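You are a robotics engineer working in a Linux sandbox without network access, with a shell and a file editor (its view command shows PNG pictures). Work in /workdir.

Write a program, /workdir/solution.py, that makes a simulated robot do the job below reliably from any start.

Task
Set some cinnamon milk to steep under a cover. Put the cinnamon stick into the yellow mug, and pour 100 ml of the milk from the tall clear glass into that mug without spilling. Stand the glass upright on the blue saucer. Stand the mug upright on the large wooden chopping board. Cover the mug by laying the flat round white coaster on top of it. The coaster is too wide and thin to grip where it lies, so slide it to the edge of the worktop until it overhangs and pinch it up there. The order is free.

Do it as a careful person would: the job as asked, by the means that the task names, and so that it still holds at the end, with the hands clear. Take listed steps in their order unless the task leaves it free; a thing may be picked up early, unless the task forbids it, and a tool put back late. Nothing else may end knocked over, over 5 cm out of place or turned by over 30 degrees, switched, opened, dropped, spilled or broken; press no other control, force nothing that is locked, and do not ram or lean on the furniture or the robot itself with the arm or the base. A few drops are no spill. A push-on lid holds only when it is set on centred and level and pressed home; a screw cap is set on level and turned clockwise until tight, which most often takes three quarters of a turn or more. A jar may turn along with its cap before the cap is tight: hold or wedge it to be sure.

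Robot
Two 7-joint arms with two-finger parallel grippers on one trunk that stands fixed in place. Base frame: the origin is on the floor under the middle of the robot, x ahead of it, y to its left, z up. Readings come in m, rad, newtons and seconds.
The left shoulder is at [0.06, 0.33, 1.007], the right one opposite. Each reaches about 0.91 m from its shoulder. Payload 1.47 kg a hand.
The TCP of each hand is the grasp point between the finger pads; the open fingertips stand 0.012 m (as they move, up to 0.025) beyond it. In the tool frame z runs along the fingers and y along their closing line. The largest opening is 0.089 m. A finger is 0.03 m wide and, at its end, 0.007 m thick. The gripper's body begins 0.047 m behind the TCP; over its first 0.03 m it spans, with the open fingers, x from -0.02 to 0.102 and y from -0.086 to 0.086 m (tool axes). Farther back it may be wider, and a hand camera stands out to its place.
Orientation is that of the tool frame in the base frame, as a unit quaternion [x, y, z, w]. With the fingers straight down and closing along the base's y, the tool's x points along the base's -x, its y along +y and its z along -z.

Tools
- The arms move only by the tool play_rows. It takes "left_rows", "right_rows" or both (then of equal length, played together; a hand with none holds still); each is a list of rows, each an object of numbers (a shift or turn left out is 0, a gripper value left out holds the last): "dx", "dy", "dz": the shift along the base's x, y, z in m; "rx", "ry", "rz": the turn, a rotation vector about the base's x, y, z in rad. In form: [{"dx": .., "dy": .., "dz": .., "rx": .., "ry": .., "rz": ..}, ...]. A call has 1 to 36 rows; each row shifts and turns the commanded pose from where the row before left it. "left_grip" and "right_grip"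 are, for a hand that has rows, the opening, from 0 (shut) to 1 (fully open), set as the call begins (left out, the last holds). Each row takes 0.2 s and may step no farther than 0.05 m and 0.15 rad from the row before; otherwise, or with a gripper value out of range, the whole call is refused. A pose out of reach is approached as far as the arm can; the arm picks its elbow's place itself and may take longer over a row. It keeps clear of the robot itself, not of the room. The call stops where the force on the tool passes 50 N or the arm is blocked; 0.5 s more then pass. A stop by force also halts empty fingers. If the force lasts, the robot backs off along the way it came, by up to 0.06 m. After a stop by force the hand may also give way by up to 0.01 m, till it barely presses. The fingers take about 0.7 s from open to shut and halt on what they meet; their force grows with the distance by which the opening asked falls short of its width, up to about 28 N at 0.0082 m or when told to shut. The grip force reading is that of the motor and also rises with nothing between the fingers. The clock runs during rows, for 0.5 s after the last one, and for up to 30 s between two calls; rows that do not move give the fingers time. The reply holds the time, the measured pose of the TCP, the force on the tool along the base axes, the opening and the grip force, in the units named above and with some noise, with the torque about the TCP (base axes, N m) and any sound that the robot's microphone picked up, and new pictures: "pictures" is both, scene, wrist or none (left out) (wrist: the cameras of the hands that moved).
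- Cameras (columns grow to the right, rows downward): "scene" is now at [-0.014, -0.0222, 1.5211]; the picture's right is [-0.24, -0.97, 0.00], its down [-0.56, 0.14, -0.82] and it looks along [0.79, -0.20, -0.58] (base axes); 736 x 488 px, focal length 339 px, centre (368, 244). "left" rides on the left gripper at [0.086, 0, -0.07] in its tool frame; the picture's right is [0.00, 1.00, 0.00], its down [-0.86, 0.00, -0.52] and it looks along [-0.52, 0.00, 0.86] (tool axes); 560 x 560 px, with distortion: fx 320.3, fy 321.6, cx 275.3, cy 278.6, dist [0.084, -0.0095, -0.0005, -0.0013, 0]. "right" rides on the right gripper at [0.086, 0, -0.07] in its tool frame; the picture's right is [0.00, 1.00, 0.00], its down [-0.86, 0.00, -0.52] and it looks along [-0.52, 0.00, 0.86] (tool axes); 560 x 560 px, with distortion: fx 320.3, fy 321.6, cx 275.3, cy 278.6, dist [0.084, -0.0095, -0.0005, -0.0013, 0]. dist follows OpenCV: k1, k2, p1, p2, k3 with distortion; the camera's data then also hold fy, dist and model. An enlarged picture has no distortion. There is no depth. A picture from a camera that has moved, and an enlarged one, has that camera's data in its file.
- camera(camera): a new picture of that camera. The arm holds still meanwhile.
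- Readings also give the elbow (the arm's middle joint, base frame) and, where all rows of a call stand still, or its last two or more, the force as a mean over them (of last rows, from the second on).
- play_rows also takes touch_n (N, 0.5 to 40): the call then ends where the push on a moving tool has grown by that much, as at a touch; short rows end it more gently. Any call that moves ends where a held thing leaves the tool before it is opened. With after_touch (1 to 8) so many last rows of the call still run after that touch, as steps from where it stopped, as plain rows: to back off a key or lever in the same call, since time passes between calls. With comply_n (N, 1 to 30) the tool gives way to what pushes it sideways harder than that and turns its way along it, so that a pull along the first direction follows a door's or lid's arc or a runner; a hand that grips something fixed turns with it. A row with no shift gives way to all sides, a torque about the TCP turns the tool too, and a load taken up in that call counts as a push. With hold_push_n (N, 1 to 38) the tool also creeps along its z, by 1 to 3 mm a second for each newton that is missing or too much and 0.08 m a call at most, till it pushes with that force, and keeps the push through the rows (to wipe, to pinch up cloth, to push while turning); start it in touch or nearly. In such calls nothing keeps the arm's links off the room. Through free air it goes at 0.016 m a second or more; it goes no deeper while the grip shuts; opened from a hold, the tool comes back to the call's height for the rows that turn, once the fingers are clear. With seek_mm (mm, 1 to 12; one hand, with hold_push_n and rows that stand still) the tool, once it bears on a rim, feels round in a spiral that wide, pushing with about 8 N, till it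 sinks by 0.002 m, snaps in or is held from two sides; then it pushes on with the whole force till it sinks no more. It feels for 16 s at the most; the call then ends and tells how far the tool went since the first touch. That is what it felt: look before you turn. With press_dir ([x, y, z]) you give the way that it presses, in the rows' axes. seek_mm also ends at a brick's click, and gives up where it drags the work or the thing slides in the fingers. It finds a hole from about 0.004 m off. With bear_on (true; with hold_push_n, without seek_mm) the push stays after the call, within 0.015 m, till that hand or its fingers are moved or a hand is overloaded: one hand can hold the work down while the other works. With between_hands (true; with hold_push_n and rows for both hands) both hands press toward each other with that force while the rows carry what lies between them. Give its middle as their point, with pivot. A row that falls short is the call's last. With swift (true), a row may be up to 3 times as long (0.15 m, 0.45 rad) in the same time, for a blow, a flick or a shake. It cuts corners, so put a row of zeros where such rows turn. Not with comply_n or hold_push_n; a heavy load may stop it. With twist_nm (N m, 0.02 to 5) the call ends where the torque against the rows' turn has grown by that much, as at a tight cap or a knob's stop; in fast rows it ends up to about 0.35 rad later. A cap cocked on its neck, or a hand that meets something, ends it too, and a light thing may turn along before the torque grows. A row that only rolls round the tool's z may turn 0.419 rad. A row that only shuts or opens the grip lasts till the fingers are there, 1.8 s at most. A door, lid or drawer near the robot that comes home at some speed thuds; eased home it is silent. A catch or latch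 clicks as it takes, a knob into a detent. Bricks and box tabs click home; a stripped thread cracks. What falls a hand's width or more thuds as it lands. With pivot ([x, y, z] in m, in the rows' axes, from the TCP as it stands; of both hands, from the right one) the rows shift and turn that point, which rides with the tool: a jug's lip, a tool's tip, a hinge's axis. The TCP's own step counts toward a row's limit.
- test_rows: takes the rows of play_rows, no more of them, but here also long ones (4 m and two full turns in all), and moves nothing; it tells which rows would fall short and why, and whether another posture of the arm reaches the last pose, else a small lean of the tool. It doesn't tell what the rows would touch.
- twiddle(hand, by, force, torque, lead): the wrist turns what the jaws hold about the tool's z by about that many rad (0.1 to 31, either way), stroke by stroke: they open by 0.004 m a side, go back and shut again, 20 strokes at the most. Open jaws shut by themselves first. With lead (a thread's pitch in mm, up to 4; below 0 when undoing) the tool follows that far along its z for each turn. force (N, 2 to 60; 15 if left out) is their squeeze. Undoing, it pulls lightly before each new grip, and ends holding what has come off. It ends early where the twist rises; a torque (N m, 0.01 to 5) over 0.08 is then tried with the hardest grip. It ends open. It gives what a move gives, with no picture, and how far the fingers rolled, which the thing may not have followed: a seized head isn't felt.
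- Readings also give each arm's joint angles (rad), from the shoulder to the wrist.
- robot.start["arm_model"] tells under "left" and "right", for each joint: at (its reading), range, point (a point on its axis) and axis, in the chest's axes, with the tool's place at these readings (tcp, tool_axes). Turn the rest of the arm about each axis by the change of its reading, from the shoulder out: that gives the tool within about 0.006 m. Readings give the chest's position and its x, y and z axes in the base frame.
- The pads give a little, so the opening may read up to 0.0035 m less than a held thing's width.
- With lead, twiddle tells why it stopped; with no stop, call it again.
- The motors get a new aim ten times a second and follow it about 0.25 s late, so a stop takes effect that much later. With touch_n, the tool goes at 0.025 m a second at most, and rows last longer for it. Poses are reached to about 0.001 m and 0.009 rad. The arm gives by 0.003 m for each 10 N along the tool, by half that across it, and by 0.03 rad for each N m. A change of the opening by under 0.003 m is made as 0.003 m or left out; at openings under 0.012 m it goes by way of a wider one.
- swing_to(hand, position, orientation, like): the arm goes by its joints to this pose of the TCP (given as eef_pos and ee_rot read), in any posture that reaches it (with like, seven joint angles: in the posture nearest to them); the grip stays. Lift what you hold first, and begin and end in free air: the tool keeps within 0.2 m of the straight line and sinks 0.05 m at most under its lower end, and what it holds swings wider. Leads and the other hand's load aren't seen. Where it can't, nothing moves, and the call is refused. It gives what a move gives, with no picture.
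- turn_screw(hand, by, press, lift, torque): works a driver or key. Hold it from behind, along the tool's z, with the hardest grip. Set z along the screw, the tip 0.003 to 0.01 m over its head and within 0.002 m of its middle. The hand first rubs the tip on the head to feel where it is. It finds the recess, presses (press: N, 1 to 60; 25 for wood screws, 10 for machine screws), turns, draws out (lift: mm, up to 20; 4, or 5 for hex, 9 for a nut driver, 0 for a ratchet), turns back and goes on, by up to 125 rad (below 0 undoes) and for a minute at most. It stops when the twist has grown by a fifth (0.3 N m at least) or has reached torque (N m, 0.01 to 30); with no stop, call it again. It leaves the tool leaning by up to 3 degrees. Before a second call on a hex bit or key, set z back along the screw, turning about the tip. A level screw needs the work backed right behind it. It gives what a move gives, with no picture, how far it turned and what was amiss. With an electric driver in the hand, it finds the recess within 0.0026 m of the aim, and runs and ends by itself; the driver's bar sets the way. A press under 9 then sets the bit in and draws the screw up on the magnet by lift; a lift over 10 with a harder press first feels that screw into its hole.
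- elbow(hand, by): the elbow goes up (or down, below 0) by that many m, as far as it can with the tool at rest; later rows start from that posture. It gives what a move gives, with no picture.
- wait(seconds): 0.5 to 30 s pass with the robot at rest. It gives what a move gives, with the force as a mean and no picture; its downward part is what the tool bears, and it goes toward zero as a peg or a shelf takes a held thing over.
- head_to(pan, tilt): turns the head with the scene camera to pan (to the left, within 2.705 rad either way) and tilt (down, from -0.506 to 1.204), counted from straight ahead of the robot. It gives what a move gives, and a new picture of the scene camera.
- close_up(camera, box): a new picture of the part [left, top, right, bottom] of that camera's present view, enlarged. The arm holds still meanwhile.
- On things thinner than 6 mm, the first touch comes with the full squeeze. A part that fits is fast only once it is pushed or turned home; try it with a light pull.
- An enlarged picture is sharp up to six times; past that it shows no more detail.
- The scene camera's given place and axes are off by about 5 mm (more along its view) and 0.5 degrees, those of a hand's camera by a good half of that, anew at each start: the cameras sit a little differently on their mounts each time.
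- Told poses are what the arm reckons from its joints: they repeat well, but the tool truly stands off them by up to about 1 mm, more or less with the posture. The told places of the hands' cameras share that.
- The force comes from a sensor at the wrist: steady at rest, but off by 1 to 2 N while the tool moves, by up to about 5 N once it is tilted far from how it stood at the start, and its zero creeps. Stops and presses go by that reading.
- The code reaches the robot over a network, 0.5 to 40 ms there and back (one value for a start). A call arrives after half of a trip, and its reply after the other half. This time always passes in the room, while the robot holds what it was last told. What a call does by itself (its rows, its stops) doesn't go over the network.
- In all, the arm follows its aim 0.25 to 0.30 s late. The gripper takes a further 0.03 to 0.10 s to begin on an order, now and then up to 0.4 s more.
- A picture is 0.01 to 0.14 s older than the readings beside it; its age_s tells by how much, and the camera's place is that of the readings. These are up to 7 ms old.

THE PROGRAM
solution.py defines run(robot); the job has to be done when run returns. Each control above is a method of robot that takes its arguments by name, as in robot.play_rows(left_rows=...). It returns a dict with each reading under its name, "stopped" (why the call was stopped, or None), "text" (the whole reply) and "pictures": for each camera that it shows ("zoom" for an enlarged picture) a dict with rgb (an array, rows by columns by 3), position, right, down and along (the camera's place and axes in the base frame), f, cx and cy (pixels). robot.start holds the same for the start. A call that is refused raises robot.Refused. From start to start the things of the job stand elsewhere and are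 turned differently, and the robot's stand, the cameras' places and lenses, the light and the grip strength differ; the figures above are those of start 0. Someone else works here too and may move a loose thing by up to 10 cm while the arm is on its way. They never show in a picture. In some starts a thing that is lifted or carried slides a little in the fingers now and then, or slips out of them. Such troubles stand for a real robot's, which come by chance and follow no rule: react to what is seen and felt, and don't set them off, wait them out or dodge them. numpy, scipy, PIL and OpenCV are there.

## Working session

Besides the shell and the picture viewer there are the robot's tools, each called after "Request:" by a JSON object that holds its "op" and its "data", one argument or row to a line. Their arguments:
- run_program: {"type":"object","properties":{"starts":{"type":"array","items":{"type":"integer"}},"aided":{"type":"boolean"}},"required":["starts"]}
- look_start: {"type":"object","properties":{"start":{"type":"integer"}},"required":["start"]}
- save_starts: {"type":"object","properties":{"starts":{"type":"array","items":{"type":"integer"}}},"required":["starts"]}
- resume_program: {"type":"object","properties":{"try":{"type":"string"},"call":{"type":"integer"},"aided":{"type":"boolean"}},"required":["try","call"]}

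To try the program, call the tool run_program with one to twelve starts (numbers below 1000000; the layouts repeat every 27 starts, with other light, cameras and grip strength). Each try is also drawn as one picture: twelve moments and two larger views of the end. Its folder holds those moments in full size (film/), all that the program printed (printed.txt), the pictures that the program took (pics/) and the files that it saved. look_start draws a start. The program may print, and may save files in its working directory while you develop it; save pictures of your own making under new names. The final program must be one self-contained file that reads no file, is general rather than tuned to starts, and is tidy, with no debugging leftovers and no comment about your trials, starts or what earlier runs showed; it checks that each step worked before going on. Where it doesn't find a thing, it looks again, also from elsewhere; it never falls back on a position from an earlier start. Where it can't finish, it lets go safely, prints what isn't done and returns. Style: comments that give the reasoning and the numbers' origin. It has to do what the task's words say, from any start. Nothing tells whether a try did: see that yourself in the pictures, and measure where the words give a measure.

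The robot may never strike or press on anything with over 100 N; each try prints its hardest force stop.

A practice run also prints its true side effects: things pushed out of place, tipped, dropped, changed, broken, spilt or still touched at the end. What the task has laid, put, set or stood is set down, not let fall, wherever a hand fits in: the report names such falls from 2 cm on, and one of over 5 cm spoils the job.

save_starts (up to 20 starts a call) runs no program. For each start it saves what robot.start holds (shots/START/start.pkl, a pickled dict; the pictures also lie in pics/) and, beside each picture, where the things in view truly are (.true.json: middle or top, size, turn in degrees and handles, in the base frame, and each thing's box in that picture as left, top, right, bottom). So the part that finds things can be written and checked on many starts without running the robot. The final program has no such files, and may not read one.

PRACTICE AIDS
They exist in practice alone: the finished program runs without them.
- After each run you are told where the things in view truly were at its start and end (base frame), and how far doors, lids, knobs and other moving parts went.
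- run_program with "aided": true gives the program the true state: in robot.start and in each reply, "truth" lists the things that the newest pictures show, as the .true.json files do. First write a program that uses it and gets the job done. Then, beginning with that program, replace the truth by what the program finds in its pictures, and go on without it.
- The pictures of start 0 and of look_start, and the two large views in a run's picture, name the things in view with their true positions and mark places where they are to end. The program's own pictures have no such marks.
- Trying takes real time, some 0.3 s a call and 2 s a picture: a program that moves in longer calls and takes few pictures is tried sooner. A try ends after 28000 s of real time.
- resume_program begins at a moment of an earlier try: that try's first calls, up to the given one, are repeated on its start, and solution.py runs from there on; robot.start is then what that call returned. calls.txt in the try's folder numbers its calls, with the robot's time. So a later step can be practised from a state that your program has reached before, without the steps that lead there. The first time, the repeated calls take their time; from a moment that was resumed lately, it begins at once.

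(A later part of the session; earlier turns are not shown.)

```bash
cd /workdir; cat src/f_body.py; sed -n 1,290p src/g_job.py
```

```text
# ---------------------------------------------------------------------------------------------
# Driving the robot
# ---------------------------------------------------------------------------------------------

# The most that a row of 0.2 s shifts and turns; the robot allows 0.05 m and 0.15 rad.
BRISK, CAREFUL = (0.04, 0.14), (0.022, 0.08)


class Body:
    """The robot's controls, with its newest readings kept."""

    def __init__(self, robot):
        self.robot, self.readings = robot, robot.start
        self.arms = {hand: Arm(robot.start, hand) for hand in HANDS}
        self.trail = []             # the legs gone through since a thing was last gripped

    def call(self, control, **arguments):
        try:
            reply = getattr(self.robot, control)(**arguments)
        except self.robot.Refused as refusal:
            raise Trouble(f"{control} was refused: {refusal}") from refusal
        if "left_eef_pos" in reply:
            self.readings = reply
        return reply

    def pose(self, hand):
        return (np.array(self.readings[hand + "_eef_pos"]),
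                Rotation.from_quat(self.readings[hand + "_ee_rot"]).as_matrix())

    def joints(self, hand):
        return np.array(self.readings[hand + "_joint angles"])

    def width(self, hand):
        return self.readings[hand + "_gripper_width"]

    def play(self, hand, steps, **extras):
        """Play rows of (shift, turn), 36 to a call. Returns why they stopped, or None."""
        rows = [dict(zip(("dx", "dy", "dz", "rx", "ry", "rz"), map(float, step))) for step in steps]
        for first in range(0, len(rows), 36):
            reply = self.call("play_rows", **{hand + "_rows": rows[first:first + 36]}, **extras)
            if reply["stopped"]:
                return reply["stopped"]
        return None

    def steps_through(self, hand, legs, pace, eased):
        place, frame = self.pose(hand)
        steps = []
        for leg in legs:
            whole = np.r_[leg.place - place, turn_between(frame, leg.frame)]
            size = max(np.linalg.norm(whole[:3]) / pace[0], np.linalg.norm(whole[3:]) / pace[1])
            # An eased leg follows half a cosine, whose top speed is pi / 2 times its mean.
            marks = np.linspace(0, 1, int(size * (np.pi / 2 if eased else 1)) + 2)
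            steps += list(np.outer(np.diff((1 - np.cos(np.pi * marks)) / 2 if eased else marks), whole))
            place, frame = leg.place, leg.frame
        return steps

    def move(self, hand, legs, pace=BRISK, eased=True):
        """Go through the legs and make sure of having arrived."""
        # The arm trails its aim by 0.3 s, so a still row lets the last reading catch up.
        stopped = self.play(hand, self.steps_through(hand, legs, pace, eased) + [np.zeros(6)])
        place, frame = self.pose(hand)
        if stopped:
            raise Trouble(f"the {hand} arm was stopped: {stopped}")
        if (np.linalg.norm(place - legs[-1].place) > 0.006
                or np.linalg.norm(turn_between(frame, legs[-1].frame)) > 3 * DEG):
            raise Trouble(f"the {hand} arm fell short")
        self.trail += legs

    def feel(self, hand, legs, force, step=0.005):
        """Creep through the legs until the force on the tool changes. Returns whether it did."""
        stopped = self.play(hand, self.steps_through(hand, legs, (step, 0.04), False), touch_n=force)
        if stopped and "as much as was asked" not in stopped:
            raise Trouble(f"the {hand} arm was stopped: {stopped}")
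        return bool(stopped)

    def shifted(self, hand, shift):
        place, frame = self.pose(hand)
        return Leg(place + shift, frame, self.width(hand))

    def grip(self, hand, opening):
        """Set the jaws and return their width once they have come to rest."""
        self.play(hand, np.zeros((5, 6)), **{hand + "_grip": float(np.clip(opening / OPEN, 0, 1))})
        return self.width(hand)

    def swing(self, hand, joints):
        """Go to a posture, in pieces short enough that the robot keeps to the line that was checked."""
        start = self.joints(hand)
        pieces = int(np.abs(joints - start).max() / 1.4) + 1
        for posture in np.linspace(start, joints, pieces + 1)[1:]:
            place, frame, _, _ = self.arms[hand].forward(posture[None])
            reply = self.call("swing_to", hand=hand, position=place[0].tolist(), like=posture.tolist(),
                              orientation=Rotation.from_matrix(frame[0]).as_quat().tolist())
            if reply["stopped"]:
                raise Trouble(f"the {hand} arm was stopped: {reply['stopped']}")

    def picture(self, camera):
        return self.call("camera", camera=camera)["pictures"][camera]


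# ---------------------------------------------------------------------------------------------
# The job
# ---------------------------------------------------------------------------------------------

# What a hand holds, with the choices that have been made for it.
Held = namedtuple("Held", "name hand choice")

UNDONE = {"mug": "the mug is not on the board", "milk": "the milk is not poured",
          "glass": "the glass is not on the saucer", "stick": "the stick is not in the mug",
          "coaster": "the mug is not covered"}


class Job:
    def __init__(self, robot):
        self.body = Body(robot)
        self.eyes = Eyes(self.body)
        self.scene = self.eyes.scene
        self.moves = Moves(self.scene, self.body.arms)
        self.busy = set(HANDS)      # the arms that are not parked
        self.held = None
        self.tried = []             # the orientations in which the present step has been begun
        self.stick_let_go = False   # whether the stick has been let go inside the mug

    # ----- getting about -----

    def planner(self, hand, leeway=0.0, **further):
        arms, other = self.body.arms, HANDS[1 - HANDS.index(hand)]
        resting = robot_obstacles(arms, hand, parked(arms[other], other, self.scene))
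        return Planner(hand, arms[hand], {**self.scene.obstacles(), **resting, **further}, leeway)

    def plans(self, stages, breadth, hands=HANDS):
        """Plans for a whole step, by either arm from any posture, best first."""
        return sorted((plan for hand in hands for plan in
                       self.planner(hand).search(stages, self.body.joints(hand), {}, True, breadth)),
                      key=lambda plan: plan.cost)

    def onward(self, hand, stages, choice):
        """The legs and choices of the next stage, such that the later ones can follow from it."""
        # A fresh look may put a thing a few millimetres nearer to the hand than it was planned for.
        for breadth, leeway in ((20, 0.0), (120, 0.0), (120, 0.005)):
            plans = self.planner(hand, leeway).search(stages, self.body.joints(hand), choice, False, breadth)
            if plans:
                return plans[0].stages[0]
        raise Trouble(f"the {hand} arm has no clear way on from where it is")

    def way_to(self, hand, joints):
        """Postures through which an arm can swing clear to the given one, or None."""
        start, rest = self.body.joints(hand), parked(self.body.arms[hand], hand, self.scene)
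        # Besides the straight way: with the shoulder raised halfway, folded, and by the parked posture.
        vias = [(start + joints) / 2 - (0, lift, 0, 0, 0, 0, 0) for lift in (0.3, 0.6, 0.9)]
        vias += [np.r_[(start[0] + joints[0]) / 2, rest[1:]], rest]
        # Things may be moved unseen, so a way higher than the tallest of them comes first.
        for planner in (self.planner(hand, unseen=self.scene.slab(0.0, 2.0, TOP + GLASS_HEIGHT)),
                        self.planner(hand)):
            for way in [[joints]] + [[via, joints] for via in vias]:
                if all(planner.swing_clearance(a, b[None], OPEN)[0] > 0.015
                       for a, b in zip([start] + way, way)):
                    return way
        return None

    def park(self, hands=HANDS):
        for hand in hands:
            if hand in self.busy:
                rest = parked(self.body.arms[hand], hand, self.scene)
                for posture in self.way_to(hand, rest) or [rest]:
                    self.body.swing(hand, posture)
                self.busy.discard(hand)

    def begin(self, stages, hands=HANDS):
        """Swing the best-placed arm to where a step begins, with the other one parked."""
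        for breadth in (30, 150):
            for plan in self.plans(stages, breadth, hands):
                way = self.way_to(plan.hand, plan.first)
                if way:
                    self.park([hand for hand in HANDS if hand != plan.hand])
                    self.busy.add(plan.hand)
                    self.body.grip(plan.hand, plan.stages[0][0][0].width)
                    for posture in way:
                        self.body.swing(plan.hand, posture)
                    trace("begin", plan.hand, plan.cost, plan.first, len(way))
                    return plan.hand
        raise NoWay("neither arm has a clear way")

    # ----- looking about -----

    def look_out(self, point, wanted=(), hands=HANDS):
        """Look down at a point with a hand's camera. Returns the names of the things that show."""
        try:
            return self.eyes.look_round(self.begin([partial(self.moves.look_out, point)], hands), wanted)
        except NoWay:
            return set()

    def survey(self):
        """Find everything afresh: with the head, then from close above, then along the whole worktop."""
        scene = self.scene
        self.park()
        glimpsed = self.eyes.survey()
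        wanted = set(FINDERS) - (glimpsed & {"board"}) - ({"stick"} if scene.spiced else set())
        # Over the open worktop each hand's camera also gets a clear sight of its own fingers.
        middle = np.mean([scene.things[name].foot for name in glimpsed] or [UP], axis=0)
        for hand in HANDS:
            for depth in (0.28, 0.36):
                if not self.eyes.calibrated(hand):
                    wanted -= self.look_out(middle + scene.inward * (depth - scene.depth(middle)), wanted, [hand])
        for name in FINDERS:
            if name in wanted and name in scene.things:
                wanted -= self.look_out(scene.things[name].foot, wanted)
        for along in (0.15, -0.15, 0.45, -0.45, 0.7, -0.7):
            for depth in (0.12, 0.32):
                if wanted - glimpsed:
                    wanted -= self.look_out(scene.inward * (scene.edge + depth) + scene.leftward * along, wanted)
        scene.missing = wanted - glimpsed - ({"mug"} if scene.covered() else set())
        # A stick that was let go in the mug and lies nowhere else is hidden by the mug's wall.
        if "stick" in scene.missing and self.stick_let_go:
            scene.spice()

    def find(self, hand, name):
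        """Look at a thing that has to be there. Returns by how much its place has changed."""
        change = self.eyes.look_at(hand, name)
        if change is None:
            raise Trouble(f"the {name} is not where it was")
        return change

    def moved(self, hand, name):
        """Whether what the held thing is brought to has moved; the hand may well hide it."""
        return (self.eyes.look_at(hand, name, (self.held.name, self.held.choice["grip"])) or 0.0) > 0.02

    # ----- taking hold -----

    def reach(self, name, stages):
        """Do a step's first stage, which ends just before a thing, and see that it is still there."""
        stages = [partial(self.moves.afresh, list(self.tried), stages[0])] + stages[1:]
        hand = self.begin(stages)
        self.tried.append(self.body.pose(hand)[1])
        self.eyes.look_round(hand)
        for _ in range(3):
            legs, choice = self.onward(hand, stages, {})
            self.body.move(hand, legs)
            if self.find(hand, name) < 0.02:
                return hand, choice
        raise Trouble(f"the {name} does not stay where it is seen")

    def close_on(self, hand, name, choice):
        # The full squeeze comes 0.0082 under a thing's width. Asking for no less than that keeps
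        # the jaws from shoving the thing about, should it slip from between them.
        found = self.body.grip(hand, WIDTHS[name] - 0.011)
        trace("grip", name, found, self.body.readings[hand + "_finger_force"])
        if abs(found - WIDTHS[name] + 0.001) > 0.0045:
            raise Trouble(f"the jaws shut to {found:.3f} m, which is not the {name}")
        self.held = Held(name, hand, choice)
        self.body.trail = [self.body.shifted(hand, 0)]

    def still_held(self):
        name, hand, _ = self.held
        if abs(self.body.width(hand) - WIDTHS[name] + 0.001) > 0.0045:
            self.held = None
            raise Trouble(f"the {name} has slipped out of the fingers")

    def let_go(self, hand, opening):
        self.body.grip(hand, opening)
        self.held = None

    # ----- the mug and the glass -----

    def regard(self, hand, name, choice):
        """See how the held vessel sits in the fingers now."""
        self.still_held()
        seen = self.eyes.seat(hand, name, choice["grip"])
        grip, (place, frame) = seen or choice["grip"], self.body.pose(hand)
        choice = {**choice, "grip": grip, "seen": bool(seen), "foot": place + frame @ grip.foot,
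                  "azimuth": bearing(frame @ grip.frame[:, 0])}
        self.held = Held(name, hand, choice)
        return choice

    def secure(self, hand, name, choice):
        """As regard, but a vessel that has slid far is not taken any further."""
        choice = self.regard(hand, name, choice)
        slide, twist = slip(choice["first grip"], choice["grip"])
        if not choice["seen"] or slide > 0.016 or twist > 7 * DEG:
            raise Trouble(f"the {name} has slid in the fingers")
        return choice

    def gauge(self, hand):
        """Measure the milk in the glass before the hand, from higher up if need be."""
        for _ in range(3):
            if self.eyes.gauge(hand):
                return True
            self.body.move(hand, [self.body.shifted(hand, UP * 0.02)])
        return False

    def pick_vessel(self, name, later):
        take = partial(self.moves.take_vessel, name)
        hand, choice = self.reach(name, [partial(self.moves.reach_vessel, name), take] + later)
        if name == "glass" and not self.gauge(hand) and self.scene.milk is None:
            raise Trouble("the milk's surface does not show")
        (before, around), choice = self.onward(hand, [take] + later, choice)
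        self.body.move(hand, [before])
        if self.body.feel(hand, [around], 6.0):
            raise Trouble(f"the fingers met something on their way round the {name}")
        self.body.move(hand, [around])
        self.close_on(hand, name, choice)
        choice = self.regard(hand, name, choice)
        choice["first grip"] = choice["grip"]
        self.body.move(hand, [self.body.shifted(hand, UP * 0.02)], CAREFUL)
        return hand, self.secure(hand, name, choice)

    def convey(self, hand, name, stages, choice, check):
        """Carry a vessel through a stage, all but its last leg, and stop to look at any jolt.

        A vessel that slips lands and drags, which changes the force by about its weight, 3 N.
        """
        for _ in range(6):
            legs, planned = self.onward(hand, stages, choice)
            jolted = self.body.feel(hand, legs[:-1], 2.8)
            trace("convey", name, jolted, self.body.readings["time_s"], self.body.readings[hand + "_force"], self.body.readings[hand + "_finger_force"])
            if not jolted:
                return check(hand, name, planned), planned["foot"]
            self.body.call("wait", seconds=1.0)
            choice = check(hand, name, choice)
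        raise Trouble(f"the {name} keeps meeting something")

    def stand(self, hand, name, spot, choice):
        """Lower the held vessel onto a spot, let go, withdraw, and see that it stands there."""
        axes = turn(UP * choice["azimuth"])
        over, under = (carrying(choice["grip"], spot + UP * rise, axes, 0) for rise in (0.012, -0.012))
        self.body.feel(hand, [over], 2.8)
        if not self.body.feel(hand, [under], 2.5, 0.0015):
            raise Trouble(f"the {name} met nothing to stand on")
        trace("stood", name, self.body.pose(hand)[0] - under.place - UP * 0.012, self.body.readings[hand + "_force"])
        self.eyes.expect(name, Thing(spot, choice["azimuth"] + choice["handle"]))
        self.let_go(hand, OPEN)
        legs, _ = self.onward(hand, [partial(self.moves.leave_vessel, name)],
                              {**choice, "leg": self.body.shifted(hand, 0)})
        self.body.move(hand, legs[:1], CAREFUL)
        self.body.move(hand, [self.body.shifted(hand, UP * 0.04)])
        self.find(hand, name)
        if name == "glass":
            self.gauge(hand)
        self.body.move(hand, legs[1:])

    def put_stages(self, name, spots):
        return [partial(self.moves.put_vessel, name, spots), partial(self.moves.leave_vessel, name)]

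    def deliver(self, hand, name, spots, base, choice):
        """Take the held vessel to the best of the spots on a base, which may have been moved meanwhile."""
        for _ in range(3):
            choice, aim = self.convey(hand, name, self.put_stages(name, spots()), choice, self.secure)
            if not self.moved(hand, base):
                spot = min((spot for spot, _ in spots()), key=lambda spot: flat(spot - aim))
                return self.stand(hand, name, spot, choice)
        raise Trouble(f"the {base} does not stay where it is seen")

    def mug_to_board(self):
        hand, choice = self.pick_vessel("mug", self.put_stages("mug", self.moves.board_spots()))
        self.deliver(hand, "mug", self.moves.board_spots, "board", choice)

    def glass_to_saucer(self):
        hand, choice = self.pick_vessel("glass", self.put_stages("glass", self.moves.saucer_spots()))
        self.deliver(hand, "glass", self.moves.saucer_spots, "saucer", choice)

    # ----- pouring -----

    def tilt(self, hand, choice):
        return np.arccos(min(1.0, (self.body.pose(hand)[1] @ choice["grip"].frame)[2, 2]))

    def tip(self, hand, choice, end, knee=MOST_TILT):
        """Turn the glass about its lip: 12 degrees a second, but 3.5 beyond a knee, where milk runs."""
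        start = self.tilt(hand, choice)
        tilts = np.r_[np.arange(0.0, knee, 2.5 * DEG), np.arange(knee, MOST_TILT, 0.7 * DEG)]
        tilts = tilts[(tilts > min(start, end)) & (tilts < max(start, end))]
        # Going back is done twice as fast, which cuts the stream off cleanly.
        tilts = np.r_[tilts if end > start else tilts[::-2], end]
        self.body.move(hand, [self.moves.tipped(choice, tilt) for tilt in tilts], CAREFUL, eased=False)

    def pour(self, hand, choice):
        """Tip the glass until what is to stay in it stands level with its lip."""
        scene = self.scene
        keep = max(scene.filled - DOSE, 0.0)
        knee = tilt_that_keeps(scene.milk) - 8 * DEG
        end = min(tilt_that_keeps(keep) + HEAD_OF_MILK, MOST_TILT)
        try:
            # Before any milk runs: the glass must not have slid under the turning load.
            self.tip(hand, choice, knee, knee)
            choice = self.secure(hand, "glass", choice)
            # A degree is 6 ml and the arm misses by up to half a degree; a short last move makes that up.
            self.tip(hand, choice, end - 1.5 * DEG, knee)
            trace("tilt", (end - 1.5 * DEG) / DEG, self.tilt(hand, choice) / DEG)
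            self.tip(hand, choice, end, knee)
            self.body.call("wait", seconds=4.0)
            trace("tilt", end / DEG, self.tilt(hand, choice) / DEG, "keep", keep, "slant", choice["slant"] / DEG)
```

```bash
cd /workdir; sed -n 290,540p src/g_job.py
```

```text
            trace("tilt", end / DEG, self.tilt(hand, choice) / DEG, "keep", keep, "slant", choice["slant"] / DEG)
            self.still_held()
            scene.milk = keep
        finally:
            self.tip(hand, choice, 0.0, knee)

    def pour_milk(self):
        """Pour and stand the glass on the saucer. Its gauging there tells whether more has to follow."""
        later = [self.moves.bring_glass, self.moves.tip_glass]
        later += self.put_stages("glass", self.moves.saucer_spots())
        hand, choice = self.pick_vessel("glass", later)
        if not self.scene.poured():
            for _ in range(3):
                choice, _ = self.convey(hand, "glass", later, choice, self.secure)
                if not self.moved(hand, "mug"):
                    break
            else:
                raise Trouble("the mug does not stay where it is seen")
            self.pour(hand, choice)
            choice = self.secure(hand, "glass", choice)
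        self.deliver(hand, "glass", self.moves.saucer_spots, "saucer", choice)

    # ----- the stick -----

    def stick_to_mug(self):
        stages = [self.moves.reach_stick, self.moves.take_stick, self.moves.bring_stick, self.moves.put_stick]
        hand, choice = self.reach("stick", stages)
        (over, down, lifted, raised), choice = self.onward(hand, stages[1:], choice)
        self.body.move(hand, [over, down._replace(place=down.place + UP * 0.008)])
        if not self.body.feel(hand, [down._replace(place=down.place - UP * 0.006)], 3.0, 0.0012):
            raise Trouble("the fingertips did not meet the worktop beside the stick")
        trace("stick touch", self.body.pose(hand)[0] - down.place, self.body.readings[hand + "_force"])
        self.body.move(hand, [self.body.shifted(hand, UP * 0.0015)])
        self.close_on(hand, "stick", choice)
        self.body.move(hand, [lifted, raised])
        for _ in range(3):
            self.still_held()
            legs, choice = self.onward(hand, stages[2:], choice)
            self.body.move(hand, legs)
            self.still_held()
            if not self.moved(hand, "mug"):
                break
        else:
            raise Trouble("the mug does not stay where it is seen")
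        (over, inside, out, high), choice = self.onward(hand, stages[3:], choice)
        self.body.move(hand, [over])
        touched = self.body.feel(hand, [inside], 2.5)
        trace("stick in", touched, self.body.pose(hand)[0] - inside.place, self.body.readings[hand + "_force"])
        if touched and self.body.pose(hand)[0][2] > inside.place[2] + 0.025:
            raise Trouble("the stick met something on its way into the mug")
        self.let_go(hand, STICK_WIDTH + 0.007)
        self.stick_let_go = True
        del self.scene.things["stick"]
        self.body.move(hand, [out], CAREFUL)
        self.eyes.look_round(hand)
        self.body.move(hand, [high])
        if not self.scene.spiced:
            self.look_out(self.scene.things["mug"].foot)
        if not self.scene.spiced:
            raise Trouble("the stick does not show in the mug")

    # ----- the coaster -----

    def cover_stages(self):
        return [self.moves.reach_overhang, self.moves.pinch_coaster, self.moves.bring_coaster,
                self.moves.lay_coaster]

    def overhang_places(self):
        """Places along the edge from which the coaster can be pinched and laid on, with their costs."""
        scene, coaster, places = self.scene, self.scene.things["coaster"], []
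        for aside in (0.0, 0.04, -0.04, 0.09, -0.09, 0.15, -0.15):
            along = coaster.foot @ scene.leftward + aside
            scene.things["coaster"] = Thing(scene.overhang(along), 0.0)
            places += [(along, plan.cost + 4 * abs(aside)) for plan in self.plans(self.cover_stages(), 12)[:1]]
        scene.things["coaster"] = coaster
        return places

    def overhangs(self):
        """Whether the lower finger has 0.008 of room between the worktop and where it is to pinch."""
        return self.scene.covered() or self.scene.depth(self.scene.things["coaster"].foot) < PINCH_RADIUS - 0.008

    def slide_coaster(self):
        stages = [self.moves.reach_coaster, partial(self.moves.slide_coaster, self.overhang_places())]
        hand, choice = self.reach("coaster", stages)
        (over, down, drawn, off, high), choice = self.onward(hand, stages[1:], choice)
        self.body.move(hand, [over])
        if not self.body.feel(hand, [down._replace(place=down.place - UP * 0.004)], 3.0, 0.0012):
            raise Trouble("the fingertips did not meet the coaster")
        trace("press", self.body.pose(hand)[0] - down.place, self.body.readings[hand + "_force"])
        # The rubber tips grip the coaster better than it grips the worktop, at any push.
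        slide = self.body.shifted(hand, at_height(drawn.place - down.place, 0.0))
        stopped = self.body.play(hand, self.body.steps_through(hand, [slide], (0.01, 0.1), True),
                                 hold_push_n=6.0, press_dir=[0, 0, -1])
        trace("drawn", stopped, self.body.pose(hand)[0] - drawn.place, self.body.readings[hand + "_force"])
        self.eyes.expect("coaster", Thing(choice["foot"], 0.0))
        self.body.move(hand, [self.body.shifted(hand, off.place - drawn.place), high])
        self.look_out(choice["foot"] + self.scene.inward * 0.03)

    def cover_mug(self):
        stages = self.cover_stages()
        hand, choice = self.reach("coaster", stages)
        if not self.overhangs():
            raise Trouble("the coaster no longer overhangs")
        (before, around, lifted), choice = self.onward(hand, stages[1:], choice)
        self.body.move(hand, [before])
        if self.body.feel(hand, [around], 3.0, 0.004):
            raise Trouble("the fingers met something on their way round the coaster")
        self.body.move(hand, [around])
        self.close_on(hand, "coaster", choice)
        self.body.move(hand, [lifted], CAREFUL)
        for _ in range(3):
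            self.still_held()
            place, frame = self.body.pose(hand)
            legs, choice = self.onward(hand, stages[2:], {**choice, "foot": place + frame @ choice["grip"].foot})
            self.body.move(hand, legs, CAREFUL)
            self.still_held()
            if not self.moved(hand, "mug"):
                break
        else:
            raise Trouble("the mug does not stay where it is seen")
        (over, laid, back, high), choice = self.onward(hand, stages[3:], choice)
        self.body.move(hand, [over], CAREFUL)
        touched = self.body.feel(hand, [laid._replace(place=laid.place - UP * 0.004)], 2.0, 0.0012)
        trace("laid", touched, self.body.pose(hand)[0] - laid.place, self.body.readings[hand + "_force"])
        if not touched:
            raise Trouble("the coaster did not meet the mug's rim")
        self.let_go(hand, 0.025)
        self.eyes.expect("coaster", Thing(self.scene.things["mug"].foot + UP * MUG_HEIGHT, 0.0))
        self.body.move(hand, [back], CAREFUL)
        self.body.move(hand, [high])

    # ----- the whole -----

    def put_down(self):
        """Stand a held vessel on the nearest free spot; take the stick or the coaster back."""
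        self.still_held()
        name, hand, choice = self.held
        if name in SIDE_GRIPS:
            choice = self.regard(hand, name, choice)
            stages = self.put_stages(name, self.scene.free_spots(name, choice["foot"]))
            choice, spot = self.convey(hand, name, stages, choice, self.regard)
            self.stand(hand, name, spot, choice)
        else:
            origin, *trail = self.body.trail
            self.body.move(hand, trail[::-1] + [origin._replace(place=origin.place + UP * 0.015)], CAREFUL)
            self.body.feel(hand, [origin], 2.5, 0.0015)
            self.let_go(hand, PINCH_OPENING)

    def clear_hands(self):
        """Put down what is held, then take the hands back and up, out of whatever they may be round."""
        for attempt in range(4):
            try:
                if self.held and attempt:
                    self.body.move(self.held.hand, [self.body.shifted(self.held.hand, UP * 0.03)], CAREFUL)
                if self.held:
                    self.put_down()
            except Trouble as trouble:
                print(f"Trouble: {trouble}.")
        if self.held:
            self.body.feel(self.held.hand, [self.body.shifted(self.held.hand, -UP * 0.3)], 3.0, 0.003)
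            self.let_go(self.held.hand, OPEN)
        for hand in self.busy:
            place, frame = self.body.pose(hand)
            if place[2] < HIGH - 0.02:
                wide = self.body.width(hand) > 0.05
                self.body.grip(hand, OPEN if wide else max(self.body.width(hand), 0.025))
                # Level fingers may lie under something; steep ones have nothing over them.
                back = place + (UP * 0.01 - at_height(frame[:, 2], 0) * STAND_OFF if wide or frame[2, 2] > -0.2
                                else UP * 0.05)
                self.body.move(hand, [Leg(back, frame, OPEN), self.moves.overhead(hand, back, frame, OPEN)], CAREFUL)

    def lacks(self):
        """The parts of the job that do not hold, as far as is known."""
        scene, things = self.scene, self.scene.things

        def on(upper, lower, reach):
            return scene.knows(upper, lower) and flat(things[upper].foot - things[lower].foot) < reach

        # The saucer's well and the coaster's brim leave the glass and the mug 0.015 and 0.025 of play.
        holds = {"mug": scene.knows("mug", "board") and scene.on_board(things["mug"].foot, MUG_RADIUS + 0.03),
                 "milk": scene.poured(), "glass": on("glass", "saucer", 0.014), "stick": scene.spiced,
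                 "coaster": on("coaster", "mug", 0.015)}
        return {part for part in holds if not holds[part]}

    def next_steps(self):
        """The steps that may come next, best first; a later one may clear the way for an earlier."""
        scene, lacks = self.scene, self.lacks()
        is_open = scene.knows("mug") and not scene.covered()
        overhangs = scene.knows("coaster") and self.overhangs()
        steps = ((self.mug_to_board, "mug" in lacks and is_open and scene.knows("board")),
                 (self.pour_milk, "milk" in lacks and is_open and scene.knows("glass", "saucer")),
                 (self.glass_to_saucer, "glass" in lacks and scene.knows("glass", "saucer")),
                 (self.stick_to_mug, "stick" in lacks and is_open and scene.knows("stick")),
                 (self.cover_mug, lacks == {"coaster"} and overhangs),
                 (self.slide_coaster, is_open and scene.knows("coaster")
                  and (lacks == {"coaster"} or not overhangs)))
        return [step for step, due in steps if due]

    def advance(self):
        """Do the first step for which there is a way. Returns whether there was one."""
        for step in self.next_steps():
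            try:
                trace("STEP", step.__name__, self.body.readings["time_s"])
                step()
                self.tried.clear()
                return True
            except NoWay:
                trace("NOWAY")
                continue
        return False

    def work(self):
        """One round: look at everything, then go on from step to step. Returns whether any was done."""
        self.clear_hands()
        self.survey()
        steps = 0
        while steps < 8 and self.advance():
            steps += 1
        return steps > 0

    def do(self):
        """Work in rounds until a fresh look leaves nothing to do; a trouble only ends its round."""
        for _ in range(16):
            try:
                if not self.work():
                    break
            except Trouble as trouble:
                print(f"Trouble: {trouble}.")
                trace("TROUBLE", trouble, self.body.readings["time_s"])
        try:
            self.clear_hands()
            self.park()
        except Trouble as trouble:
            print(f"Trouble: {trouble}.")
        if self.lacks():
            print("Not done: " + "; ".join(UNDONE[part] for part in UNDONE if part in self.lacks()) + ".")
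        else:
            print(f"Done: {self.scene.filled - self.scene.milk:.0f} ml of milk steep under the coaster.")


def run(robot):
    try:
        job = Job(robot)
    except Trouble as trouble:
        print(f"Nothing is done: {trouble}.")
    else:
        job.do()
```

```bash
cd /workdir; cat src/e1_view.py src/e2_find.py
```

```text
# ---------------------------------------------------------------------------------------------
# Pictures
# ---------------------------------------------------------------------------------------------

class View:
    """A picture with its camera's place and lens; the shift corrects the place, in camera axes."""

    def __init__(self, picture, shift=(0.0, 0.0, 0.0)):
        self.rgb = picture["rgb"].astype(np.float32)
        self.axes = np.array([picture["right"], picture["down"], picture["along"]], float)
        self.position = np.array(picture["position"], float) + shift @ self.axes
        self.focal = np.array([picture["f"], picture.get("fy", picture["f"])], float)
        self.centre = np.array([picture["cx"], picture["cy"]], float)
        self.distortion = picture.get("dist", (0.0,) * 5)
        self.clear = np.pad(np.ones(np.subtract(self.rgb.shape[:2], 6), np.float32), 3)
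        self.error = 0.006, 0.01        # of the camera's place and axes, as told for the head's

    def project(self, points):
        """Pixel places of points; those beside or behind the camera land outside the picture."""
        local = (points - self.position) @ self.axes.T
        x, y = np.moveaxis(np.clip(local[..., :2] / np.maximum(local[..., 2:], 1e-6), -1.7, 1.7), -1, 0)
        k1, k2, p1, p2, k3 = self.distortion
        r = x * x + y * y
        gain = 1 + r * (k1 + r * (k2 + r * k3))
        return self.centre + self.focal * np.stack([x * gain + 2 * p1 * x * y + p2 * (r + 2 * x * x),
                                                    y * gain + 2 * p2 * x * y + p1 * (r + 2 * y * y)], -1)

    def sample(self, image, pixels):
        """Values of an image at a one- or two-dimensional array of pixel places."""
        # The camera's data count from the picture's corner, OpenCV from the first pixel's middle.
        places = (pixels - 0.5).astype(np.float32).reshape(-1, pixels.shape[-2], 2)
        values = cv2.remap(image, places, None, cv2.INTER_LINEAR, borderMode=cv2.BORDER_REPLICATE)
        return values.reshape(pixels.shape[:-1] + image.shape[2:])

    def shows(self, pixels):
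        return self.sample(self.clear, pixels) > 0.5

    def silhouette(self, points):
        """The pixels that a convex body with these points would cover."""
        hull = cv2.convexHull(np.round(self.project(points)).astype(np.int32))
        return cv2.fillConvexPoly(np.zeros_like(self.clear), hull, 1.0)


class Patch:
    """A level grid of points, onto which pictures are laid as if seen from straight above."""

    def __init__(self, middle, yaw, half_sizes, cell):
        self.middle, self.yaw, self.cell = at_height(middle, 0.0), yaw, cell
        along, across = (np.arange(-int(half / cell), int(half / cell) + 1) * cell for half in half_sizes)
        self.points = (self.middle + along[:, None, None] * heading(yaw)
                       + across[None, :, None] * heading(yaw + np.pi / 2))

    def seen_in(self, view, z):
        """The picture on this grid at a height, and which cells the picture covers."""
        pixels = view.project(self.points + UP * z)
        # Where a cell spans several pixels, they are averaged first.
        span = self.cell * view.focal[0] / np.linalg.norm(self.middle + UP * z - view.position)
        return view.sample(blurred(view.rgb, max(0.5, 0.4 * span)), pixels), view.shows(pixels)


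def blurred(image, sigma):
    return cv2.GaussianBlur(image, (0, 0), sigma)


def ramp(values, low, high):
    return np.clip((values - low) / (high - low), 0, 1)


# Colours are compared as logarithms of ratios, which the light's strength does not change.
# The 12 added to each keeps the grain of dark parts from counting as colour.

def lightness(rgb):
    return np.log(rgb.mean(-1) + 12)


def yellowness(rgb):
    """Up to 0.1 for the worktop, about 0.2 for the board, and 0.3 to 1.5 for the mug."""
    return np.maximum(np.log((np.minimum(rgb[..., 0], rgb[..., 1]) + 12) / (rgb[..., 2] + 12)), 0)


def warmth(rgb):
    """Up to 0.18 for the worktop, 0.15 more for the board, about 1 for the stick, -1 for the saucer."""
    return np.log((rgb[..., 0] + 12) / (rgb[..., 2] + 12))


def is_light(rgb):
    """Half as bright as the worktop or more; the worktop is the brightest tenth of any picture."""
    grey = rgb.mean(-1)
    return grey > 0.5 * max(np.percentile(grey, 90), 150)


def is_brown(rgb):
    """Red over green over blue, unlike the mug (red equals green) and crimson (blue over green)."""
    return (np.log((rgb[..., 0] + 12) / (rgb[..., 1] + 12)) > 0.25) & (yellowness(rgb) > 0.2)


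def edges(channel, covered, faintest):
    """Slopes down and across an image, scaled so that any edge well above the grain has length one."""
    slopes = np.stack(np.gradient(blurred(channel, 0.8)), -1) * covered[..., None]
    squares = (slopes ** 2).sum(-1)
    grain = max(faintest, 2 * np.sqrt(np.median(squares[covered]))) if covered.any() else faintest
    return (slopes / np.sqrt(squares + grain ** 2)[..., None]).astype(np.float32)


# ---------------------------------------------------------------------------------------------
# Finding things that stand or lie on the worktop
# ---------------------------------------------------------------------------------------------

def correlate(image, kernel):
    return cv2.filter2D(image.astype(np.float32), -1, kernel.astype(np.float32),
                        borderType=cv2.BORDER_CONSTANT)


def polar_grid(radius, cell):
    steps = np.arange(-int(radius / cell) - 4, int(radius / cell) + 5) * cell
    return np.hypot(steps[:, None], steps), np.arctan2(steps, steps[:, None])


def ring_match(slopes, covered, radius, cell, rising=False, arc=None):
    """For each cell, how well edges run round it at a radius: 1 is perfect, 0 is chance.

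    With "rising" the channel has to grow outward there; otherwise any step or line counts.
    "arc" limits the match to the half that faces that direction.
    """
    distance, angle = polar_grid(radius, cell)
    weight = np.exp(-0.5 * ((distance - radius) / max(cell, 0.001)) ** 2)
    if arc is not None:
        weight *= np.cos(angle - arc) > 0
    weight /= weight.sum()
    a, b = slopes[..., 0], slopes[..., 1]
    if not rising:
        a, b, angle = a * a - b * b, 2 * a * b, 2 * angle
    match = correlate(a, weight * np.cos(angle)) + correlate(b, weight * np.sin(angle))
    # A ring that is partly out of view is judged by the rest, if that is most of it.
    return match / np.maximum(correlate(covered, weight), 0.6)


def band_mean(image, covered, inner, outer, cell):
    """For each cell, the image's mean between two radii round it."""
    distance, _ = polar_grid(outer, cell)
    band = (distance >= inner) & (distance <= outer)
    band = band / band.sum()
    return correlate(image * covered, band) / np.maximum(correlate(covered, band), 0.4)


def saucer_match(view, patch, z):
    rgb, covered = patch.seen_in(view, z + SAUCER_HEIGHT - 0.001)
    rim = ring_match(edges(warmth(rgb), covered, 0.06), covered, SAUCER_RADIUS, patch.cell, rising=True)
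    return rim * ramp(band_mean(warmth(rgb) < -0.35, covered, 0.04, 0.06, patch.cell), 0.15, 0.4)


def saucer_glimpse(view, patch, z):
    """For when the hand hides its rim: the disc that takes in all that is blue and nothing white."""
    rgb, covered = patch.seen_in(view, z + SAUCER_HEIGHT - 0.004)
    blue = covered & (warmth(rgb) < -0.3)
    white = covered & is_light(rgb) & (warmth(rgb) > -0.1)
    disc = polar_grid(SAUCER_RADIUS, patch.cell)[0] < SAUCER_RADIUS
    return correlate(1.0 * blue - white, disc) / max(blue.sum(), 0.1 * disc.sum())


def yellow_ring(rgb, covered, radius, cell):
    """For each cell, how much more yellow it is just outside a radius than within."""
    return (band_mean(yellowness(rgb), covered, radius, radius + 0.004, cell)
            - band_mean(yellowness(rgb), covered, 0, radius - 0.005, cell))


def mug_match(view, patch, z):
    """The mug is white inside, so its rim is a yellow ring whichever way one looks at it."""
    rgb, covered = patch.seen_in(view, z + MUG_HEIGHT)
    inner = ring_match(edges(yellowness(rgb), covered, 0.03), covered, MUG_INNER, patch.cell, rising=True)
    return inner * ramp(yellow_ring(rgb, covered, MUG_INNER, patch.cell), 0.04, 0.16)


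def coaster_match(view, patch, z):
    """White on white, the coaster shows only by the thin shade beyond the edge of its top."""
    rgb, covered = patch.seen_in(view, z + COASTER_HEIGHT)
    slopes = edges(-lightness(rgb), covered, 0.003)
    edge, within = (0.7 * ring_match(slopes, covered, radius, patch.cell)
                    + 0.3 * ring_match(slopes, covered, radius, patch.cell, rising=True)
                    for radius in (COASTER_RADIUS, COASTER_RADIUS - 0.008))
    pale = (np.abs(warmth(rgb)) < 0.3) & is_light(rgb)
    return (edge - np.maximum(within, 0)) * ramp(band_mean(pale, covered, 0, 0.06, patch.cell), 0.45, 0.7)


def glass_match(view, patch, z):
    """The clear glass shows by the colourless ring of its rim and by the near half of its foot."""
    rgb, covered = patch.seen_in(view, z + GLASS_HEIGHT)
    rim = ring_match(edges(lightness(rgb), covered, 0.004), covered, GLASS_BORE[1], patch.cell)
    rim *= ramp(yellow_ring(rgb, covered, GLASS_BORE[1], patch.cell), 0.35, 0.15)
    rgb, covered = patch.seen_in(view, z + 0.001)
    foot = ring_match(edges(lightness(rgb), covered, 0.004), covered, GLASS_BORE[0], patch.cell,
                      arc=bearing(view.position - patch.middle) - patch.yaw)
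    return 0.7 * rim + 0.3 * foot


def peak(match, patch):
    """The place and value of a map's highest point, between the cells."""
    row, column = np.unravel_index(np.argmax(match), match.shape)
    around = np.s_[max(row - 2, 0):row + 3, max(column - 2, 0):column + 3]
    weight = np.maximum(match[around] - 0.8 * match[row, column], 0) + 1e-9
    return np.average(patch.points[around], axis=(0, 1), weights=weight), float(match[row, column])


# Each finder returns the best candidate as (place, yaw, score). "handicap" is taken off the score
# in each cell: much where the thing cannot be, a little away from where it was last seen.

def find_round(match, view, patch, z, handicap, _):
    place, score = peak(match(view, patch, z) - handicap, patch)
    return place, 0.0, score


def find_mug(view, patch, z, handicap, known_yaw):
    """The handle is where its line shows yellow outside the body, or else hidden by the body."""
    place, score = peak(mug_match(view, patch, z) - handicap, patch)
    foot, yaws = at_height(place, z), np.arange(-180, 180, 2) * DEG
    yellow = blurred(np.minimum(view.rgb[..., 0], view.rgb[..., 1]) - view.rgb[..., 2], 0.7)
    full = np.median(view.sample(yellow, view.project(foot + circle(MUG_INNER + 0.002, MUG_HEIGHT, 40))))
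    body = view.silhouette(foot + np.vstack([circle(MUG_RADIUS + 0.002, MUG_HEIGHT, 20),
                                             circle(MUG_RADIUS - 0.002, 0.0, 20)]))
    pixels = view.project(foot + np.array([[heading(yaw) * reach + UP * height
                                            for reach, height in HANDLE_LINE] for yaw in yaws]))
    votes = (ramp(view.sample(yellow, pixels), 0.55 * full, 0.95 * full + 1) - 0.4) * view.shows(pixels)
    votes = (votes * (1 - view.sample(body, pixels))).sum(1)
    if known_yaw is not None:
        votes += 0.3 * np.exp(5 * (np.cos(yaws - known_yaw) - 1))
    votes = sum(np.roll(votes, step) for step in range(-3, 4))
    return place, float(yaws[np.argmax(votes)]), score


def find_stick(view, patch, z, handicap, _):
    """A brown streak of the right size on light ground, darker than the board's grain."""
    rgb, covered = patch.seen_in(view, z + STICK_HEIGHT * 0.6)
    count, labels, boxes, _ = cv2.connectedComponentsWithStats((is_brown(rgb) & covered).astype(np.uint8))
    light, level, best = is_light(rgb), lightness(rgb), (patch.middle, 0.0, 0.0)
    for label in range(1, count):
        if 0.4 < boxes[label, cv2.CC_STAT_AREA] * patch.cell ** 2 / (STICK_LENGTH * STICK_WIDTH) < 2.2:
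            blob = labels == label
            points = patch.points[blob]
            axes = np.linalg.svd(points - points.mean(0), full_matrices=False)[2]
            low, high = (points @ axes.T).min(0), (points @ axes.T).max(0)
            fringe = (cv2.dilate(blob.astype(np.uint8), np.ones((13, 13))) > 0) & ~blob
            score = (ramp(abs(high[0] - low[0] - STICK_LENGTH), 0.018, 0.006) * ramp(high[1] - low[1], 0.03, 0.02)
                     * ramp(level[fringe].mean() - level[blob].mean(), 0.2, 0.4)
                     * light[fringe].mean() - handicap[blob].mean())
            if score > best[2]:
                best = (low + high) / 2 @ axes, bearing(axes[0]), float(score)
    return best


def find_board(view, patch, z, handicap, known_yaw):
    """The rectangle that takes in all the light wood and none of the white top, even if part is hidden."""
    rgb, covered = patch.seen_in(view, z + BOARD_HEIGHT * 0.7)
    warm = warmth(rgb)
    light = covered & is_light(rgb) & (warm > -0.15)
    if light.sum() < 50:
        return patch.middle, 0.0, 0.0
    # The least warm of the light cells tell the worktop's tint under this light and camera.
    excess = warm - min(np.percentile(warm[light], 20), 0.18)
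    kinds = (2 * ramp(excess, 0.05, 0.12) - 1) * light * (excess < 0.5)
    distance, angle = polar_grid(np.hypot(*BOARD_SIZE) / 2, patch.cell)
    # Three tenths of the board have to be in view for a full score.
    enough = max(np.maximum(kinds, 0).sum(), 0.3 * np.prod(BOARD_SIZE) / patch.cell ** 2)

    def best_at(yaw):
        spans = distance * np.abs([np.cos(angle + patch.yaw - yaw), np.sin(angle + patch.yaw - yaw)])
        inside = np.prod([ramp(size / 2 - span, -patch.cell / 2, patch.cell / 2)
                          for size, span in zip(BOARD_SIZE, spans)], axis=0)
        place, score = peak(correlate(kinds, inside) / enough - handicap, patch)
        turned = 0.0 if known_yaw is None else abs(np.sin(yaw - known_yaw))
        return place, yaw, score - 0.3 * turned

    best = max(map(best_at, (known_yaw or 0.0) + np.arange(-90, 90, 10) * DEG), key=lambda found: found[2])
    return max(map(best_at, best[1] + np.arange(-6, 7) * DEG), key=lambda found: found[2])


# For each thing: its finder, the cell to work in, its height, the least move that a part of it can
# tell, and the least score that is believed, halfway between its own and that of other things.
Finder = namedtuple("Finder", "find cell height slack least")
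FINDERS = {"board": Finder(find_board, 0.005, BOARD_HEIGHT, 0.04, 0.5),
           "saucer": Finder(partial(find_round, saucer_match), 0.0015, SAUCER_HEIGHT, 0.0, 0.3),
           "mug": Finder(find_mug, 0.0012, MUG_HEIGHT, 0.0, 0.4),
           "glass": Finder(partial(find_round, glass_match), 0.0012, GLASS_HEIGHT, 0.0, 0.5),
           "coaster": Finder(partial(find_round, coaster_match), 0.0012, COASTER_HEIGHT, 0.0, 0.33),
           "stick": Finder(find_stick, 0.0012, STICK_HEIGHT, 0.0, 0.5)}
SAUCER_GLIMPSE = Finder(partial(find_round, saucer_glimpse), 0.002, SAUCER_HEIGHT, 0.008, 0.5)


def stick_shows_in(view, mug):
    """Whether a square centimetre of brown is seen through the mug's mouth."""
    patch = Patch(mug, 0.0, (MUG_INNER, MUG_INNER), 0.001)
    rgb, covered = patch.seen_in(view, mug[2] + MUG_HEIGHT)
    within = flat(patch.points - mug) < MUG_INNER - 0.003
    return (is_brown(rgb) & covered & within).sum() * patch.cell ** 2 > 0.0001


def front_edge(view, z, patch, facings):
    """The longest straight line with light behind it and dark before it: (facing, distance, length)."""
    rgb, covered = patch.seen_in(view, z)
    slopes = edges(lightness(rgb), covered, 0.15)
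    strong = (slopes ** 2).sum(-1) > 0.1
    slopes, points = slopes[strong] @ turn(UP * patch.yaw)[:2, :2].T, patch.points[strong]
    best = (0.0, 0.0, 0.0)
    for facing in facings:
        votes = np.maximum(slopes @ heading(facing)[:2], 0) ** 6
        distances = points @ heading(facing)
        sums, bins = np.histogram(distances, np.arange(0.2, 0.9, patch.cell), weights=votes)
        sums = np.convolve(sums, (0.25, 0.5, 0.25), "same")
        near = np.abs(distances - bins[np.argmax(sums)] - patch.cell / 2) < 2.5 * patch.cell
        if sums.max() * patch.cell > best[2]:
            best = facing, float(np.average(distances[near], weights=votes[near])), sums.max() * patch.cell
    return best
```

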